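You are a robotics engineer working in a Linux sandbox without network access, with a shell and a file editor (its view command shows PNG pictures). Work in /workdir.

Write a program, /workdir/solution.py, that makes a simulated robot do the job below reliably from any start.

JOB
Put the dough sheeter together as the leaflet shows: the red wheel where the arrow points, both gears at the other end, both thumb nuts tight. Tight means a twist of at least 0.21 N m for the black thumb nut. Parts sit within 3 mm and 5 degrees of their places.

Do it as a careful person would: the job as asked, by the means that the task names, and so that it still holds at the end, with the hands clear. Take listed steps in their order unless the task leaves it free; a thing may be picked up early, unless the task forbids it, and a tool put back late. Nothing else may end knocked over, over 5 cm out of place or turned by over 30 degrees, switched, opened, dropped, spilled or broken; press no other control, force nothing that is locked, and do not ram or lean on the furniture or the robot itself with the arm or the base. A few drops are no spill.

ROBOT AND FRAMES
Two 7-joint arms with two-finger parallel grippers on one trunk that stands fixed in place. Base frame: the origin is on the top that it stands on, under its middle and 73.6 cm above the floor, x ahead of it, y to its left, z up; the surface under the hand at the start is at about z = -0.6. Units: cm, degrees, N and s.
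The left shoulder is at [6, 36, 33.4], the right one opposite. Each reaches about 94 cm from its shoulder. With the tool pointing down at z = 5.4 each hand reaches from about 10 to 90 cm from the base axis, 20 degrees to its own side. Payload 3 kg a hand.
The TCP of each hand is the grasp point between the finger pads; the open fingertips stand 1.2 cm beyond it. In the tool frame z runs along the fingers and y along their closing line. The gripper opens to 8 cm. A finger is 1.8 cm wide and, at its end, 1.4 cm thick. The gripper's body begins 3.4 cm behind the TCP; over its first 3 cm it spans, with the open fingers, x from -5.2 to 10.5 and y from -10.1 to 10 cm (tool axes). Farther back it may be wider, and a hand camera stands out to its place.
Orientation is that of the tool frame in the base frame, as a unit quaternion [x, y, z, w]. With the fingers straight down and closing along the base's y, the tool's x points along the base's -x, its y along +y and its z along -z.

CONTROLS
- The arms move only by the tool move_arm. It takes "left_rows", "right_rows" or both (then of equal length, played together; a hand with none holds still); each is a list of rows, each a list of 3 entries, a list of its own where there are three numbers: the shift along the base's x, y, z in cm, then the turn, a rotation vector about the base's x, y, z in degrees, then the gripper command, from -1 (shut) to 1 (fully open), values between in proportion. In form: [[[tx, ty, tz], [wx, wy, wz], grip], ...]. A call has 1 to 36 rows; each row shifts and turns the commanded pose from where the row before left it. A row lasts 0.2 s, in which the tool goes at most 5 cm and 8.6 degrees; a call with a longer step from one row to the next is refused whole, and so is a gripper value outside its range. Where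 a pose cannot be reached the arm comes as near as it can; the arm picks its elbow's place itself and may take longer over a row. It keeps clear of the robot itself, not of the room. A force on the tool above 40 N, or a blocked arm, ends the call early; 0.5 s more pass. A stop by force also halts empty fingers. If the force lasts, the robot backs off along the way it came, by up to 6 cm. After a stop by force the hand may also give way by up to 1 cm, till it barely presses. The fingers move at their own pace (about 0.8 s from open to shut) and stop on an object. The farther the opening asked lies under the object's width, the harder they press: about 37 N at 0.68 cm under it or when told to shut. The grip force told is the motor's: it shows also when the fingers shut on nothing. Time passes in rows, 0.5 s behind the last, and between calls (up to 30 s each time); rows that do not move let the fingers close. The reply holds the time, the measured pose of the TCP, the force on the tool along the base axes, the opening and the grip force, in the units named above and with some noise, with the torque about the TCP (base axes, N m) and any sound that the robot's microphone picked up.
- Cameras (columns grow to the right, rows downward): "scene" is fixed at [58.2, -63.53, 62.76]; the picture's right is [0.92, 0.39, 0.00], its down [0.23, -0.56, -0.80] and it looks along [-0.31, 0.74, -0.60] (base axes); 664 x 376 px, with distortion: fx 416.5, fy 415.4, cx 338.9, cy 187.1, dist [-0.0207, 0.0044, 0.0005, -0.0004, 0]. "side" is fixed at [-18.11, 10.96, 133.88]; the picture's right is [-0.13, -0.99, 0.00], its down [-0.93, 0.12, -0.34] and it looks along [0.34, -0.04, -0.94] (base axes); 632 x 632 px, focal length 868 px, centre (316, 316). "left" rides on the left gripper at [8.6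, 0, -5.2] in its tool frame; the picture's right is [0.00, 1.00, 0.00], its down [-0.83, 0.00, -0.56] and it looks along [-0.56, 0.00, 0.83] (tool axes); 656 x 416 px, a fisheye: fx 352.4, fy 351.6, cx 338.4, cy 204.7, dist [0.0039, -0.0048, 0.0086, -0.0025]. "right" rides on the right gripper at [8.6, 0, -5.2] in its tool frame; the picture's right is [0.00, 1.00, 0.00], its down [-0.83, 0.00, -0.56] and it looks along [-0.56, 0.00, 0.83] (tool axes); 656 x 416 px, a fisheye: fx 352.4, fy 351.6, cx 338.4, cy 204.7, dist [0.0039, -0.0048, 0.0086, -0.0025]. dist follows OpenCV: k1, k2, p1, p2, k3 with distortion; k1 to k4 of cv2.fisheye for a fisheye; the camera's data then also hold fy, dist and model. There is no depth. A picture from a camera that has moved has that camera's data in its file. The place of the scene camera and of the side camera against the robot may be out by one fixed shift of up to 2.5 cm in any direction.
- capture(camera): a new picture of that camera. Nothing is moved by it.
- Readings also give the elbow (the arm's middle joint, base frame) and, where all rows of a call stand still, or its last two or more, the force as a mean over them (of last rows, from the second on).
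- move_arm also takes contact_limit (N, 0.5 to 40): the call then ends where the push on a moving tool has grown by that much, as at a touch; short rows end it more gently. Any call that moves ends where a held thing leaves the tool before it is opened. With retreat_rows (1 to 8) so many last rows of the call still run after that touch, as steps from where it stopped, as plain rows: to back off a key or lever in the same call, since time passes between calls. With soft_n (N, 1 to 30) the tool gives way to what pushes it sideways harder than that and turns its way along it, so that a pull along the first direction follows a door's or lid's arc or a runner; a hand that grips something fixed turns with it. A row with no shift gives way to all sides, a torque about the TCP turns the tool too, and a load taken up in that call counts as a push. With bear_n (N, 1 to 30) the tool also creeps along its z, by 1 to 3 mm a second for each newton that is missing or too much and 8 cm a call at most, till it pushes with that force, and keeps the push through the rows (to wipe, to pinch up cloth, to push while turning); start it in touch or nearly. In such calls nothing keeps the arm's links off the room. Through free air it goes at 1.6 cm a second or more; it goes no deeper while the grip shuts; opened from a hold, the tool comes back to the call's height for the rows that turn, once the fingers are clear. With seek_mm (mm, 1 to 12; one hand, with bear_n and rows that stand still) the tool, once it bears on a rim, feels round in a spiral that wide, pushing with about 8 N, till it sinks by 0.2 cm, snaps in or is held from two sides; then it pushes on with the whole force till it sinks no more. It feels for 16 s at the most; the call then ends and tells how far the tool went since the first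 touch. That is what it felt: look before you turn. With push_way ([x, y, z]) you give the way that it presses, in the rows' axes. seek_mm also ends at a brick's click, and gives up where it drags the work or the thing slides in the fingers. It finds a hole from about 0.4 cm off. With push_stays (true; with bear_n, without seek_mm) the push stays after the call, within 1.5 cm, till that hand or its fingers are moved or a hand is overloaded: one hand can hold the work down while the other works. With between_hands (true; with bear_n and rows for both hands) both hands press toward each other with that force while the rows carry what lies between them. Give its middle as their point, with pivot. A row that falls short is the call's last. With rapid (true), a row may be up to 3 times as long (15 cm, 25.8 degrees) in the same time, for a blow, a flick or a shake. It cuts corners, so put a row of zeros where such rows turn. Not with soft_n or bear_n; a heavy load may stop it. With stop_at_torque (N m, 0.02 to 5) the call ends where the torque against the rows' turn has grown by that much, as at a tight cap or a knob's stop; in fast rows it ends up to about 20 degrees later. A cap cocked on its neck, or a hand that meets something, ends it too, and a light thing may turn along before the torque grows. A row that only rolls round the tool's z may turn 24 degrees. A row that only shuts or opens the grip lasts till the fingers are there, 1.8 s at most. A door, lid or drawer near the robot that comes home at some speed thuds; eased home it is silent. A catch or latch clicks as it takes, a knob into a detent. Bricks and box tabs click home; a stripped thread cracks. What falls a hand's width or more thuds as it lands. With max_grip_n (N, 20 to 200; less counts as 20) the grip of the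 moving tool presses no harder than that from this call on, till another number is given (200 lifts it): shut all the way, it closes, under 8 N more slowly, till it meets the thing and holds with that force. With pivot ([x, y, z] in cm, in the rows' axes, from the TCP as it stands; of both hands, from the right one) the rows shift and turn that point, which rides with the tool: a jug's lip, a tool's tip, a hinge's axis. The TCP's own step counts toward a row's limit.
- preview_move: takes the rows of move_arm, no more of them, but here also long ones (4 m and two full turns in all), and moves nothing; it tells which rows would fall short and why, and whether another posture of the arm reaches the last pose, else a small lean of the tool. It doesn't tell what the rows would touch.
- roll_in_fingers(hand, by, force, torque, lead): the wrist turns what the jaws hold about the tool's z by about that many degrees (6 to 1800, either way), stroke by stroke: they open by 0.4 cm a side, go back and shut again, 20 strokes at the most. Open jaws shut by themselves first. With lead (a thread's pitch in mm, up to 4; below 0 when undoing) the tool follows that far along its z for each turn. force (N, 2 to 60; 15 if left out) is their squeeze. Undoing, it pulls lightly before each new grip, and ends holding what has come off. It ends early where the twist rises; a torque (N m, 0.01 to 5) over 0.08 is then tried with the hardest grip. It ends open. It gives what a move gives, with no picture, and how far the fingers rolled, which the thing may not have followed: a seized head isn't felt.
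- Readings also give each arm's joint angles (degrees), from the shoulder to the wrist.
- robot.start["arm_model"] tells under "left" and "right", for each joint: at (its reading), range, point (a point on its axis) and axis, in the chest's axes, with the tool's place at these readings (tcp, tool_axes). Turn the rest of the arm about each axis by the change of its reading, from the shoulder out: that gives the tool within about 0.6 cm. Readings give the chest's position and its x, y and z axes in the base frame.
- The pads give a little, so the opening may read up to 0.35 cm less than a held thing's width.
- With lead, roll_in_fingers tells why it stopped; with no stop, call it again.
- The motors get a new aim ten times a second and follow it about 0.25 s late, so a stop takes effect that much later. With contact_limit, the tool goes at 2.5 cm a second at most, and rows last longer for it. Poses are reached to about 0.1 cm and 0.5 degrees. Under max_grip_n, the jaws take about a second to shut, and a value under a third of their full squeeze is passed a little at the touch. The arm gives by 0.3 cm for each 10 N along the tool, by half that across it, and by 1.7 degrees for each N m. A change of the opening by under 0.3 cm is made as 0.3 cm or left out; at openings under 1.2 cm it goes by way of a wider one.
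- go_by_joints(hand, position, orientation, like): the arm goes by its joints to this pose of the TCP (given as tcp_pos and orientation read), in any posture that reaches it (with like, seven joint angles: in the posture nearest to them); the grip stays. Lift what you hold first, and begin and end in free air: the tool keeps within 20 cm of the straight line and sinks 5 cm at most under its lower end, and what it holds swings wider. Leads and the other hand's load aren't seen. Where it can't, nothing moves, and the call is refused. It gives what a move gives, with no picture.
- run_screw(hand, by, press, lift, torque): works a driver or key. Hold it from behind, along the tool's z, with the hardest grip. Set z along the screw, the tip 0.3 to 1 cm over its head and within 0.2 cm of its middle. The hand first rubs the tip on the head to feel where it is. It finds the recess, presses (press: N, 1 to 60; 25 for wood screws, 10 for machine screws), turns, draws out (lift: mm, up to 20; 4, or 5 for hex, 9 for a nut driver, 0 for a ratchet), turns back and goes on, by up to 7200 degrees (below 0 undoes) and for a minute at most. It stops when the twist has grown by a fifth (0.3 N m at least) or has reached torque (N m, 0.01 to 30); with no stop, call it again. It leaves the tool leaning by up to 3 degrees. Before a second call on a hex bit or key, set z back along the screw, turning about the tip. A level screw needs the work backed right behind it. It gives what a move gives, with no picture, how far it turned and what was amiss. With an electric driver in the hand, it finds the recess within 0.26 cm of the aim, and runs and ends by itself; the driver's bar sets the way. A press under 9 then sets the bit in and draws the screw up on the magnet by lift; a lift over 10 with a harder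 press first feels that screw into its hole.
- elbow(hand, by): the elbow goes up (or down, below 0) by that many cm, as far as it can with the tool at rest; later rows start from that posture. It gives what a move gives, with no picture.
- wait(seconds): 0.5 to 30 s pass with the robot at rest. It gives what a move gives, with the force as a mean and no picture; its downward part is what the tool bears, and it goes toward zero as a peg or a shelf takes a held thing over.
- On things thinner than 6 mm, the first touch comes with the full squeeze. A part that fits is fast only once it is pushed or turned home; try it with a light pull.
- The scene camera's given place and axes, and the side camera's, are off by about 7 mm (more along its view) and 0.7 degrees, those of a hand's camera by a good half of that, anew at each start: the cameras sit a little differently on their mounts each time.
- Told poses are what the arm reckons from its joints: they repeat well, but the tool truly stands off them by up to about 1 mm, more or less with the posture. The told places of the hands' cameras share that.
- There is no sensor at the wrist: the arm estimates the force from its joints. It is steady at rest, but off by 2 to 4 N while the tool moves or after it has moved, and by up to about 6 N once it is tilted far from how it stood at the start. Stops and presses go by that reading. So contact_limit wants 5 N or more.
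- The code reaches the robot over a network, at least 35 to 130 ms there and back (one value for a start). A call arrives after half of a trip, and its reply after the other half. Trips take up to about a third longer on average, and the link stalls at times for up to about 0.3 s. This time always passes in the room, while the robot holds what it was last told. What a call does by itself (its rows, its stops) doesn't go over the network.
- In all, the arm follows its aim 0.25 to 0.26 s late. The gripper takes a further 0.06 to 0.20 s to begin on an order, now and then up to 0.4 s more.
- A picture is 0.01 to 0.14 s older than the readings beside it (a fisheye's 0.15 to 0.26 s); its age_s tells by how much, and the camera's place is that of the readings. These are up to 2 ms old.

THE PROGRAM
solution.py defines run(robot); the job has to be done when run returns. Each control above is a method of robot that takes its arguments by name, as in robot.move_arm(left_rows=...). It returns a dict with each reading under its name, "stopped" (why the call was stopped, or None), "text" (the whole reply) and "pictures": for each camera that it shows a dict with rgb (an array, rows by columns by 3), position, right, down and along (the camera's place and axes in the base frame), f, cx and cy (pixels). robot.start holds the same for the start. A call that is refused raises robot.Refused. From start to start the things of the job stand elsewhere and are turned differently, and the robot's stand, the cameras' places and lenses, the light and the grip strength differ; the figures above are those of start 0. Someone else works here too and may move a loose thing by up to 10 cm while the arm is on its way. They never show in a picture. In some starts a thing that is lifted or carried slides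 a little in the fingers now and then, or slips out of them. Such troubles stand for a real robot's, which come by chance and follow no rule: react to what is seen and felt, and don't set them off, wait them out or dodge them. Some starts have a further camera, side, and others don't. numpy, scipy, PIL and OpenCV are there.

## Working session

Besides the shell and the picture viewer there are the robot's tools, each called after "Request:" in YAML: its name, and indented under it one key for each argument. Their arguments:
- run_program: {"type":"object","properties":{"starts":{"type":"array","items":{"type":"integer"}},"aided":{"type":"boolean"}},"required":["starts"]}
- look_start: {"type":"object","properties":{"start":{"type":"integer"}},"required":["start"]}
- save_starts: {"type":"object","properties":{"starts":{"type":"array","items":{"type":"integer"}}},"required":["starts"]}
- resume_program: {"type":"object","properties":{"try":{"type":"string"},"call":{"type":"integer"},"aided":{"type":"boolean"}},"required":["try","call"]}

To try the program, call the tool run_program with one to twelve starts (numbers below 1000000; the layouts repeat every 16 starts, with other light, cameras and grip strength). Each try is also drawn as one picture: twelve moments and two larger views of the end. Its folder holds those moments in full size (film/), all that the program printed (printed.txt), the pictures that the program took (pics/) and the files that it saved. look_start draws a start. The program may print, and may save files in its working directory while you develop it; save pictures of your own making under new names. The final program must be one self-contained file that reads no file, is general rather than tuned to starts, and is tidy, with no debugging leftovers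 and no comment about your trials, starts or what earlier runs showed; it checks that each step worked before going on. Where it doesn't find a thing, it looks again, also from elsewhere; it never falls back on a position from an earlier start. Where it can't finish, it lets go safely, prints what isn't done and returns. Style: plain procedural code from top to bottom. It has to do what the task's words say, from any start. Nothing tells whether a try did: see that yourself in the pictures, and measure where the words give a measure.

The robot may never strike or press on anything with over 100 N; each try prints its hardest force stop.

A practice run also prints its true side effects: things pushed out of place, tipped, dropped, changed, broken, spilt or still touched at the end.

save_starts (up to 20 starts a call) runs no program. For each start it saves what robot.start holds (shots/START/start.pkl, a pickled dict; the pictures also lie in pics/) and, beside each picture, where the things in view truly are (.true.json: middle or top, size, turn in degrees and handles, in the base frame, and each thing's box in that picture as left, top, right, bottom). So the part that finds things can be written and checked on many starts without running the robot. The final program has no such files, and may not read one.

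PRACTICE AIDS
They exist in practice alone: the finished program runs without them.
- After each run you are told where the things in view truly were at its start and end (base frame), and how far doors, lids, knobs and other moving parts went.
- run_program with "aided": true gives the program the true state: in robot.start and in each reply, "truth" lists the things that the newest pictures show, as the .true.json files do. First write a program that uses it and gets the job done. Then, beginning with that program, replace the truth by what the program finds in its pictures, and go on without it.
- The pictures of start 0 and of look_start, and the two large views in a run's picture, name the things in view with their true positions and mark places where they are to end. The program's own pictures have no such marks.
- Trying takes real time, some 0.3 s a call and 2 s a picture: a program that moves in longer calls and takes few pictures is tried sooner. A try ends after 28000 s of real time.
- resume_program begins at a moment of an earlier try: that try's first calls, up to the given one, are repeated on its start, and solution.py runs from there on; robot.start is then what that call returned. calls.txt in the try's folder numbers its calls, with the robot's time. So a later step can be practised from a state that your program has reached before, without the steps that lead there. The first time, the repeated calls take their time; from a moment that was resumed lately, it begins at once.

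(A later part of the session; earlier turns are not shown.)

```bash
cd /workdir && ls && wc -l src/* && cat build.sh && cat src/k_run.py
```

```text
__pycache__
build.sh
cal0.pkl
dbg.py
dev.py
e1.py
e2.py
e3.py
ed.py
fake.py
frames.pkl
kin.py
lg.sh
lib0.py
mont.py
off.py
pics
pk.py
rooms.pkl
rs.py
runs
shots
solution.py
src
src_ctx4
src_ctx5
src_ctx6
src_ctx7
start0
sv.py
t1.py
t10.py
t11.py
t12.py
t13.py
t14.py
t15.py
t16.py
t17.py
t18.py
t19.py
t2.py
t20.py
t21.py
t22.py
t23.py
t24.py
t25.py
t26.py
t27.py
t28.py
t29.py
t3.py
t30.py
t31.py
t32.py
t33.py
t34.py
t35.py
t36.py
t37.py
t38.py
t39.py
t4.py
t40.py
t41.py
t42.py
t43.py
t5.py
t6.py
t7.py
t8.py
t9.py
t_survey.py
test_go.py
tr.py
v
x_clear.py
x_guard.py
x_guard2.py
x_nut.py
x_nut2.py
x_nut3.py
    79 src/a_head.py
   115 src/b_models.py
   218 src/c_edges.py
   102 src/d_arm.py
   328 src/e_motion.py
   225 src/f_find.py
   137 src/g_room.py
   115 src/h_parts.py
   445 src/i_a_grips.py
   186 src/i_sight.py
   383 src/j_work.py
   109 src/k_run.py
  2442 total
#!/bin/bash
# build.sh [extra files]: src/*.py + dbg.py + extras -> solution.py
cd /workdir; cat src/*.py dbg.py "$@" > solution.py; python3 -m py_compile solution.py && echo built $(wc -l < solution.py)


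# ---------------------------------------------------------------- the job

def begin(robot):
    """All that the program keeps track of. Till the room is seen, its bounds are drawn close."""
    job = {'robot': robot, 'reply': robot.start, 'things': [], 'held': None, 'chance': np.random.default_rng(0),
           'arms': {hand: make_arm(robot.start, hand) for hand in HANDS}, 'grip': dict.fromkeys(HANDS, 1.0),
           'hand points': group_points(HAND_BODY, 2.2), 'robot points': group_points(ROBOT_FIXED + KEEP_CLEAR, 1.0),
           'body gauge': make_gauge(HAND_BODY, (-6.3, 0, -20.1), (12.1, 11.6, -2.2)),
           'finger gauge': make_gauge([(pose(), finger_solids(0)[3:])], (-2.2, -1.2, -4.5), (2.3, 3.8, 2.4)),
           'bounds': np.array([[0, 0, -1, -28], [1, 0, 0, 66], [0, 1, 0, 52], [0, -1, 0, 52.0]]),
           'views': [], 'white': {}, 'wood': {}, 'tried': [], 'vain': [], 'busy': None}
    job['aim'] = {hand: tool_now(job, hand) for hand in HANDS}
    job['told mounts'] = {hand: inverse(job['aim'][hand]) @ make_view(robot.start['pictures'][hand], hand, pose(), 8)['tool']
                          for hand in HANDS}
    job['mounts'] = dict(job['told mounts'])
    return job


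def learn_the_room(job):
    """Finds the frame, the walls and the leaflet, and how the cameras sit on the hands."""
    for spread in (0, 4, 4):
        job['views'] += survey(job, spread)
        for hand in HANDS:
            set_white(job, hand)
        if find_frame(job):
            break
        job['things'] = []
    else:
        raise RuntimeError('the frame was not found')
    wood = from_above(job, job['views'], ['wood'], table_height(job), job['things'])['wood']
    find_walls(job, wood)
    find_leaflet(job, wood)
    job['leaflet'] = job['things'][-1]
    near = [view for hand in HANDS for view in look_round(job, hand, job['frame'], 4, 27)]
    calibrate(job, near + best_views(job, job['views'], job['frame'], 4), (8, 5, 4, 3, 2, 2))
    debug('near', job['frame']['pose'][:3, 3], heading(job['frame']['pose'][:3, 0]), job['frame']['scale'], [(inverse(job['told mounts'][h]) @ job['mounts'][h])[:3, 3] for h in HANDS])
    job['views'] += near
    job['grips'] = {kind: make_grips(job, kind) for kind in KINDS}


def take_stock(job):
    """Finds all the parts, and goes nearer to those that are in doubt."""
    for kind in KINDS:
        add_parts(job, job['views'], kind, search_region(job))
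    find_stands(job)
    for kind in list(KINDS) * 2:
        for thing in loose_parts(job, kind):
            if thing['worth'] < 0.8 * KINDS[kind]['sure'] and not inspect(job, thing):
                forget(job, thing)
        if missing(job, kind):
            look_for(job, kind)


def follow_the_arrow(job):
    """Turns the frame's x to where the arrow points."""
    views = job.pop('views')[-8:]
    for hand in HANDS * 2:
        if abs(read_arrow(job, views)) > 2.5:
            break
        views += look_round(job, hand, job['frame'], 3, 23)
    if read_arrow(job, views) < 0:
        job['frame']['pose'] = job['frame']['pose'] @ pose(axes=turn(Z, 180))


def look_over(job):
    """A last look at the whole machine; a part that has left its place counts as loose again."""
    views = [view for hand in HANDS for view in look_round(job, hand, job['frame'], 3, 27)]
    for thing in job['things']:
        if thing['placed']:
            at, share = fit_thing(job, views, thing, thing['pose'], (0.15, 0.15, 0.4, 2, 2, 2))
            debug('last look', thing['kind'], round(share, 2), at[:3, 3] - thing['pose'][:3, 3], colour_match(job, views, thing, at))
            if share < 0.38 or distance(at, thing['pose']) > 0.3:
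                seated(job, hands_for(job, at[:3, 3])[0], thing)


def withdraw(job):
    """Lays down what is still held, and takes both hands clear."""
    try:
        if job['held']:
            lay_down(job)
    except (RuntimeError, InterruptedError):
        hand = job['held']['hand']
        job['held'], opening = None, job['held']['opening']
        creep(job, hand, shifted(job['aim'][hand], Z * (table_height(job) + 1.5 - job['aim'][hand][2, 3])), 10)
        set_opening(job, hand, loosened(opening))
        rise(job, hand, 10)
    for hand in HANDS:
        park(job, hand)


def run(robot):
    job = begin(robot)
    try:
        learn_the_room(job)
        take_stock(job)
        follow_the_arrow(job)
        clear_the_frame(job)
        for step in STEPS:
            fit_part(job, *step)
        look_over(job)
        for step in STEPS[-2:]:
            fit_part(job, *step)
    except (RuntimeError, robot.Refused) as trouble:
        print('Stopped: %s.' % trouble)
    withdraw(job)
    undone = [name for kind, name, place in STEPS if not is_fitted(job, kind, place)]
    print('Not done: %s.' % ', '.join(undone) if undone else 'The dough sheeter is put together.')
```

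```bash
cd /workdir && cat src/j_work.py
```

```text
# ---------------------------------------------------------------- taking and laying down

TOUCH = 7


def creep(job, hand, target, limit=TOUCH):
    """Goes to a pose, the last of the way slowly, and stops at a touch; tells whether it got there."""
    way = target[:3, 3] - job['aim'][hand][:3, 3]
    if np.linalg.norm(way) > 3.5 and not glide(job, hand, shifted(target, -2 * unit(way)), step=0.5, contact_limit=limit):
        return False
    return glide(job, hand, target, step=0.2, contact_limit=limit)


def rise(job, hand, height):
    return glide(job, hand, shifted(job['aim'][hand], Z * height), step=0.7)


def still_there(job, hand, thing):
    """Corrects a part's pose by a picture from where the hand is; tells whether the part shows there."""
    view = take_view(job, hand)
    at, share = fit_thing(job, [view], thing, thing['pose'], (0.3, 0.3, 0.01, 0.1, 0.1, 2), (9, 6, 4, 2))
    match = colour_match(job, [view], thing, at)
    debug('still there', view['name'], round(share, 2), match and round(match, 2), at[:3, 3] - thing['pose'][:3, 3], round(angle_between(at, thing['pose']), 1))
    if match is None:
        return True
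    if share + 0.1 * match < max(0.3, 0.47 - 0.03 * thing['tries']) or distance(at, thing['pose']) > 0.7:
        return False
    thing['pose'] = at
    return True


def find_seat(job, view, spread):
    """Corrects how the held part sits in the hand, and searches wider if it has slid."""
    held = job['held']
    thing, pads = held['thing'], view['tool'] @ pose((0, 0, 0.4))
    start = view['tool'] @ held['seat']
    at, share = fit_thing(job, [view], thing, start, spread, (10, 6, 4, 3, 2), pads)
    if share < 0.8 * held['share']:
        debug('seat doubtful', round(share, 2))
        for pitch in (0, -4, 4, -9, 9, -16, 16, -25, 25):
            for slide in ((0, 0), (0, 0.4), (0.4, 0), (-0.4, 0), (0, 0.9)):
                guess = pads @ nudge(np.array([slide[0], 0, slide[1], 0, pitch, 0.0])) @ inverse(pads) @ start
                trial = fit_thing(job, [view], thing, guess, (0.3, 0.1, 0.3, 1, 5, 1), (16, 10, 6, 4, 3, 2), pads)
                at, share = max((at, share), (trial[0], trial[1] - 0.04), key=lambda fit: fit[1])
            if share > 0.85 * held['share']:
                break
    debug('seat', view['name'], round(share, 2), (inverse(pads) @ at @ inverse(start) @ pads)[:3, 3], rotation_vector((inverse(pads) @ at @ inverse(start) @ pads)[:3, :3]))
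    if share > 0.25:
        held['seat'], held['share'], thing['pose'] = inverse(view['tool']) @ at, share, at


def take(job, thing, plan):
    """Picks a part up; tells whether the hand now holds it in free air."""
    hand, grip = plan['hand'], inverse(thing['pose']) @ plan['tool']
    take_turn(job, hand)
    job['busy'], back = hand, pose((0, 0, -plan['back']))
    job['tried'].append((plan['tool'], 4))
    if not travel(job, hand, plan['joints'], surroundings(job, hand)):
        job['tried'].append((plan['tool'], 16))
        return False
    set_opening(job, hand, plan['opening'])
    if not still_there(job, hand, thing):
        return False
    there = creep(job, hand, shifted(thing['pose'] @ grip @ back, 3 * Z)) and still_there(job, hand, thing)
    lying = thing['pose']
    for station in [shifted(lying @ grip @ back, 3 * Z), lying @ grip @ back] + [lying @ grip] * (plan['back'] > 0):
        there = there and creep(job, hand, station)
    off = inverse(tool_now(job, hand)) @ lying @ grip
    debug('take', hand, there, off[:3, 3])
    if there:
        set_opening(job, hand, 0)
        debug('closed', opening_now(job, hand), round(plan['grip']['width'], 2), job['reply'][hand + '_wrist_force'], job['reply'][hand + '_grasp_force'])
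        if abs(opening_now(job, hand) - plan['grip']['width']) < (0.3 if plan['grip']['exact'] else 0.9):
            seat = nudge(np.r_[off[:3, 3] * (1, 0, 1) - Y * plan.get('aside', 0), rotation_vector(off[:3, :3]) * Y]) @ inverse(grip)
            job['held'] = {'hand': hand, 'thing': thing, 'seat': seat, 'opening': opening_now(job, hand), 'share': 0.45,
                           'origin': {**plan, 'at': lying, 'tool': lying @ grip}}
            if creep(job, hand, shifted(job['aim'][hand], Z), 30) and rise(job, hand, plan['height'] - 1):
                debug('lifted', opening_now(job, hand), job['reply'][hand + '_wrist_force'], job['reply'][hand + '_moment'])
                find_seat(job, take_view(job, hand), (0.05, 0.1, 0.05, 0.5, 1, 0.5) if plan['grip']['exact'] else (0.3, 0.3, 0.3, 8, 8, 8))
                return True
            creep(job, hand, lying @ grip, 15)
            job['held'], thing['pose'] = None, lying
        set_opening(job, hand, plan['opening'])
    job['tried'].append((plan['tool'], 16))
    out = job['aim'][hand] @ back
    glide(job, hand, out, shifted(out, Z * max(1, plan['tool'][2, 3] + plan['height'] - out[2, 3])), step=0.5, contact_limit=25)
    return False


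def drag(job, thing, plan):
    """Reaches in over a part, presses a fingertip lightly on it and draws it back the same way."""
    hand, grip = plan['hand'], inverse(thing['pose']) @ plan['tool']
    take_turn(job, hand)
    job['tried'].append((plan['tool'], 6))
    if not travel(job, hand, plan['joints'], surroundings(job, hand)):
        return
    set_opening(job, hand, 8)
    end = shifted(plan['tool'], plan['pull'] + HOVER * Z)
    if creep(job, hand, shifted(end, 2 * Z)) and still_there(job, hand, thing) and creep(job, hand, end):
        tool = thing['pose'] @ grip
        if creep(job, hand, shifted(tool, HOVER * Z)):
            creep(job, hand, shifted(tool, -0.5 * Z))
            debug('drag touch', tool_now(job, hand)[:3, 3] - tool[:3, 3], job['reply'][hand + '_wrist_force'], take_view(job, hand)['name'])
        if distance(job['aim'][hand], tool) < 0.55:
            glide(job, hand, shifted(job['aim'][hand], -0.2 * Z), step=0.1)
            debug('drag pressed', tool_now(job, hand)[:3, 3] - tool[:3, 3], job['reply'][hand + '_wrist_force'])
            glide(job, hand, shifted(job['aim'][hand], plan['pull']), step=0.2, contact_limit=14)
            debug('dragged', tool_now(job, hand)[:3, 3] - tool[:3, 3], job['reply'][hand + '_wrist_force'], take_view(job, hand)['name'])
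            thing['pose'] = shifted(thing['pose'], (tool_now(job, hand)[:3, 3] - tool[:3, 3]) * (1, 1, 0))
        glide(job, hand, shifted(job['aim'][hand], Z * (end[2, 3] - job['aim'][hand][2, 3])), end, step=0.3)
    rise(job, hand, plan['tool'][2, 3] + plan['height'] - job['aim'][hand][2, 3])


def let_go(job, height):
    held, job['held'] = job['held'], None
    set_opening(job, held['hand'], loosened(held['opening']))
    rise(job, held['hand'], height)


def lay_down(job):
    """Lays the held part on a free spot of the table, or else back where it was."""
    held = job['held']
    hand, thing = held['hand'], held['thing']
    scene = surroundings(job, hand)
    for plan in (plan_laying_down(job, hand, scene, thing, held['seat'], held['opening']), held['origin']):
        if plan and travel(job, hand, plan['joints'], scene):
            for limit in (8, 12):
                if job['aim'][hand][2, 3] > plan['tool'][2, 3] + 0.25:
                    creep(job, hand, shifted(plan['tool'], -0.3 * Z), limit)
            debug('laid', plan['at'][:3, 3], tool_now(job, hand)[:3, 3] - plan['tool'][:3, 3])
            let_go(job, plan['height'])
            thing['pose'] = plan['at']
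            return
    raise RuntimeError('there is no place to lay the ' + thing['kind'] + ' down')


# ---------------------------------------------------------------- fitting

# How far over its place a part first meets the frame; rollers and blocks meet the top of the slots.
ENTRIES = {'bridge': STUD_TOP - UPRIGHT_TOP, 'nut': STUD_TOP - UPRIGHT_TOP - BRIDGE_THICKNESS, 'plate': PIN_TOP - PIN_POST_TOP}


def sight_in(job, local):
    """From a picture of the held part over the frame, the tool's pose that puts the part at a pose in the frame."""
    view, frame = take_view(job, job['held']['hand']), job['frame']
    find_seat(job, view, (0.03, 0.05, 0.03, 0.3, 0.5, 0.3))
    about = frame['pose'] @ pose(local[:3, 3])
    at, share = fit_thing(job, [view], frame, frame['pose'], (0.2, 0.2, 0.03, 0.05, 0.05, 0.5), (6, 4, 3, 2), about)
    debug('frame', view['name'], round(share, 2), (inverse(about) @ at @ pose(local[:3, 3]))[:3, 3], rotation_vector((inverse(about) @ at)[:3, :3]))
    return (at if share > 0.25 else frame['pose']) @ local @ inverse(job['held']['seat'])


def steady(job, hand, target):
    """Brings the tool to a pose, making up for the sag of the arm and the stick of its joints."""
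    creep(job, hand, target, 10)
    for _ in range(3):
        now = tool_now(job, hand)
        off = np.r_[target[:3, 3] - now[:3, 3], rotation_vector(target[:3, :3] @ now[:3, :3].T)]
        if job['reply']['stopped'] or np.linalg.norm(off * (1, 1, 0.3, 0.05, 0.05, 0.15)) < 0.045:
            break
        aim = job['aim'][hand]
        glide(job, hand, pose(aim[:3, 3] + 0.6 * off[:3], nudge(0.6 * off)[:3, :3] @ aim[:3, :3]))


def push_home(job, tool, short):
    """Lowers the held part till the tool is nearly at a pose, a little aside if it catches; tells whether it went in."""
    hand = job['held']['hand']
    start = job['aim'][hand]
    depth = tool_now(job, hand)[2, 3] - tool[2, 3] - (short or -0.2)
    for aside in [(0, 0), (0, 0.12), (0, -0.12), (0.12, 0), (-0.12, 0)]:
        over = shifted(start, job['frame']['pose'][:3, :2] @ aside)
        glide(job, hand, over, step=0.5)
        glide(job, hand, shifted(over, -Z * depth), step=0.2, contact_limit=12)
        debug('push', aside, tool_now(job, hand)[:3, 3] - tool[:3, 3], job['reply'][hand + '_wrist_force'], job['reply'][hand + '_moment'], take_view(job, hand)['name'])
        if tool_now(job, hand)[2, 3] - tool[2, 3] < short + 0.25:
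            return True
        glide(job, hand, over, step=0.5)
    return False


def put_in(job, goal):
    """Takes the held part to its place and lets it go there; tells whether it went in."""
    held = job['held']
    hand, thing = held['hand'], held['thing']
    scene = surroundings(job, hand)
    for _, tool, short in ways_in(job, scene, thing, goal, [held['seat']], held['opening'])[0][:6]:
        height = free_height(scene, tool, scene['cover'], 3)
        joints = posture_over(job, hand, scene, tool, height)
        if joints is not None and travel(job, hand, joints, scene):
            break
    else:
        return False
    local = inverse(job['frame']['pose']) @ tool @ held['seat']
    entry = ENTRIES.get(thing['kind'], UPRIGHT_TOP + 1.1 - local[2, 3] / thing['scale']) * thing['scale']
    debug('put in', thing['kind'], 'height', height, 'entry', round(entry, 2), 'short', short, 'tilt', round(slant(-tool[:3, 2])), joints)
    for _ in range(2):
        creep(job, hand, shifted(sight_in(job, local), Z * (entry + 0.5)), 10)
        tool = sight_in(job, local)
        steady(job, hand, shifted(tool, Z * (entry + 0.5)))
        if start_thread(job, goal, entry) if thing['kind'] == 'nut' else push_home(job, tool, short):
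            break
        rise(job, hand, tool[2, 3] + height - job['aim'][hand][2, 3])
    else:
        return False
    if thing['kind'] == 'nut':
        run_down(job, goal)
        rise(job, hand, height + 2)
    else:
        let_go(job, height - short)
    thing['pose'] = job['frame']['pose'] @ local
    return True


# ---------------------------------------------------------------- the thumb nuts

PITCH_MM, TIGHT, SNUG = 1.25, 0.21, 0.36


def wrist_roll(job, hand):
    """How far the wrist is turned clockwise from the middle of its range."""
    arm = job['arms'][hand]
    return (joints_now(job, hand)[6] - arm['range'][6].mean()) * np.sign(arm['axis'][6] @ arm['tool'][:3, 2])


def bear_down(job, degrees, **options):
    """Pushes the held nut down lightly while turning it clockwise about its own axis."""
    held = job['held']
    hand, count = held['hand'], max(2, int(np.ceil(abs(degrees) / 8)))
    rows = [[[0, 0, 0], [0, 0, -degrees / count], -1]] * count
    if degrees:
        options['pivot'] = (held['thing']['pose'][:3, 3] - tool_now(job, hand)[:3, 3]).tolist()
    take_reply(job, hand, job['robot'].move_arm(**{hand + '_rows': rows}, bear_n=6, **options))
    debug('bear', round(degrees), held['thing']['pose'][:3, 3], job['reply'][hand + '_wrist_force'], job['reply'][hand + '_moment'], job['reply']['stopped'])


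def start_thread(job, goal, entry):
    """Sets the held nut on its stud and gives it a first turn; tells whether it has sunk on to the thread."""
    hand, thing = job['held']['hand'], job['held']['thing']
    glide(job, hand, shifted(job['aim'][hand], -1.2 * Z), step=0.1, contact_limit=6)
    debug('touch', thing['pose'][:3, 3] - goal[:3, 3])
    for seeking in (False, True):
        if seeking:
            bear_down(job, 0, seek_mm=3)
        if wrist_roll(job, hand) > -80:
            bear_down(job, -95 - wrist_roll(job, hand))
        bear_down(job, 200)
        if thing['pose'][2, 3] < goal[2, 3] + entry - 0.3:
            return True
    return False


def tighten(job, hand):
    """Twists the nut between the fingers a little at a time; gives the twist that it bore."""
    opening, roll, twists = opening_now(job, hand), wrist_roll(job, hand), []
    glide(job, hand, job['aim'][hand] @ pose(axes=turn(Z, np.clip(roll, -120, 80) - roll - 4)))
    glide(job, hand, job['aim'][hand] @ pose(axes=turn(Z, 4)), job['aim'][hand] @ pose(axes=turn(Z, 6)))
    idle = job['reply'][hand + '_moment'][2]
    set_opening(job, hand, 0)
    while len(twists) < 24 and sum(twist > SNUG for twist in twists) < 3:
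        glide(job, hand, job['aim'][hand] @ pose(axes=turn(Z, 2)))
        twists.append(job['reply'][hand + '_moment'][2] - idle)
    debug('twists', idle, np.array(twists))
    set_opening(job, hand, opening)
    return sorted(twists)[-3]


def ease_arm(job, hand, place):
    """The elbow wanders while the wrist makes its strokes; if it has gone far, takes a new posture over the nut."""
    scene, joints = surroundings(job, hand), joints_now(job, hand)
    if abs(joints[2]) > 45 or arm_room(job, hand, joints[None], scene, with_hand=False)[0] < 3:
        rise(job, hand, place[2] + 5 - job['aim'][hand][2, 3])
        targets = [pose(place + 5 * Z, axes) for axes in spun([DOWN], range(0, 360, 45))]
        any(travel(job, hand, joints, scene) for joints, _ in clear_postures(job, hand, targets, scene, 1.0))


def run_down(job, goal):
    """Screws the nut that the hand has started down on to the bridge, and tightens it."""
    held, job['held'] = job['held'], None
    hand, thing = held['hand'], held['thing']
    over = thing['pose'][2, 3] - goal[2, 3]
    for _ in range(9):
        set_opening(job, hand, held['opening'] + 1)
        place = goal[:3, 3] + Z * (max(over, 0) + 1.0)
        ease_arm(job, hand, place)
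        steady(job, hand, pose(place, turn(Z, heading(-job['aim'][hand][:3, 0])) @ DOWN))
        take_reply(job, hand, job['robot'].roll_in_fingers(hand=hand, by=720, force=15, torque=SNUG, lead=PITCH_MM))
        job['grip'][hand] = opening_now(job, hand) / 4 - 1
        over = max(0, over - job['reply']['fingers rolled'] / 360 * PITCH_MM / 10)
        stopped, view = job['reply']['stopped'], take_view(job, hand)
        at, share = fit_thing(job, [view], thing, shifted(goal, Z * over), (0.05, 0.05, 0.3, 0.3, 0.3, 0.01), (12, 8, 5, 3, 2))
        debug('rolled', job['reply']['fingers rolled'], stopped, view['name'], round(over, 2), round(share, 2), at[:3, 3] - goal[:3, 3], joints_now(job, hand))
        if share > 0.3:
            over = at[2, 3] - goal[2, 3]
        if over < (0.25 if stopped else 0.02) and tighten(job, hand) > TIGHT + 0.06:
            return
    rise(job, hand, 6)
    raise RuntimeError('a thumb nut does not come tight')


# ---------------------------------------------------------------- the steps

def goal_of(job, place):
    return job['frame']['pose'] @ pose(np.multiply(place, job['frame']['scale']))


def is_fitted(job, kind, place):
    return any(thing['placed'] and thing['kind'] == kind and distance(thing['pose'], goal_of(job, place)) < 1
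               for thing in job['things'])


def find_dropped(job, goal):
    """After a slip: frees the hand and looks where the part has come to lie."""
    held, job['held'] = job['held'], None
    hand, thing = held['hand'], held['thing']
    print('The', thing['kind'], 'slipped out of the fingers; looking for it.')
    set_opening(job, hand, loosened(held['opening']))
    rise(job, hand, max(2, 24 + table_height(job) - job['aim'][hand][2, 3]))
    if goal is not None and np.linalg.norm(thing['pose'][:2, 3] - goal[:2, 3]) < 1 and thing['kind'] != 'nut':
        thing['pose'] = min((goal @ pose(axes=symmetry) for symmetry in SYMMETRIES[thing['kind']]),
                            key=lambda at: angle_between(at, thing['pose']))
        if seated(job, hand, thing):
            return
    find_again(job, thing)


def handle(job, thing, goal=None):
    """One attempt to fit a part; with no goal, or no grip that serves, to lay it on a better spot."""
    thing['tries'] += 1
    if not inspect(job, thing):
        return find_again(job, thing)
    for neighbour in burdens(job, thing):
        if neighbour['tries'] <= thing['tries']:
            return handle(job, neighbour)
    plan = (goal is not None and plan_fitting(job, thing, goal)) or plan_shifting(job, thing)
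    if not plan:
        for hand in hands_for(job, thing['pose'][:3, 3]) if size_of(thing) < 3 else ():
            plan = plan_dragging(job, hand, thing)
            if plan:
                return drag(job, thing, plan)
        for neighbour in blockers(job, thing):
            if neighbour['tries'] <= thing['tries']:
                return handle(job, neighbour)
        return debug('no plan', thing['kind'])
    debug('plan', thing['kind'], plan['hand'], 'exact' if 'ways' in plan['grip'] else 'shift', round(plan['cost'], 1), 'tilt', round(slant(-plan['tool'][:3, 2])), plan['grip']['tool'][:3, 3], round(plan['opening'], 1), plan['height'], plan['back'])
    try:
        if take(job, thing, plan):
            if 'ways' in plan['grip'] and put_in(job, goal):
                seated(job, plan['hand'], thing)
            else:
                lay_down(job)
    except InterruptedError:
        find_dropped(job, goal)


def fit_part(job, kind, name, place):
    """One step of the leaflet."""
    goal = goal_of(job, place)
    for _ in range(14):
        if is_fitted(job, kind, place):
            return
        checkpoint(job)
        if not loose_parts(job, kind):
            look_for(job, kind)
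        if not loose_parts(job, kind):
            raise RuntimeError('the ' + name + ' was not found')
        thing = min(loose_parts(job, kind), key=lambda part: 15 * part['tries'] + 40 * len(burdens(job, part))
                    + distance(part['pose'], goal))
        handle(job, thing, goal)
    if not is_fitted(job, kind, place):
        raise RuntimeError('the ' + name + ' could not be fitted')


def clear_the_frame(job):
    """Moves the parts away that lie on the frame's base or that the rollers would lock in."""
    for _ in range(24):
        checkpoint(job)
        crowding = [thing for thing in loose_parts(job) if crowds_the_frame(job, thing) and thing['tries'] < 9]
        debug('crowding', [(thing['kind'], thing['pose'][:3, 3]) for thing in crowding])
        if not crowding:
            return
        handle(job, min(crowding, key=lambda thing: thing['tries']))
```

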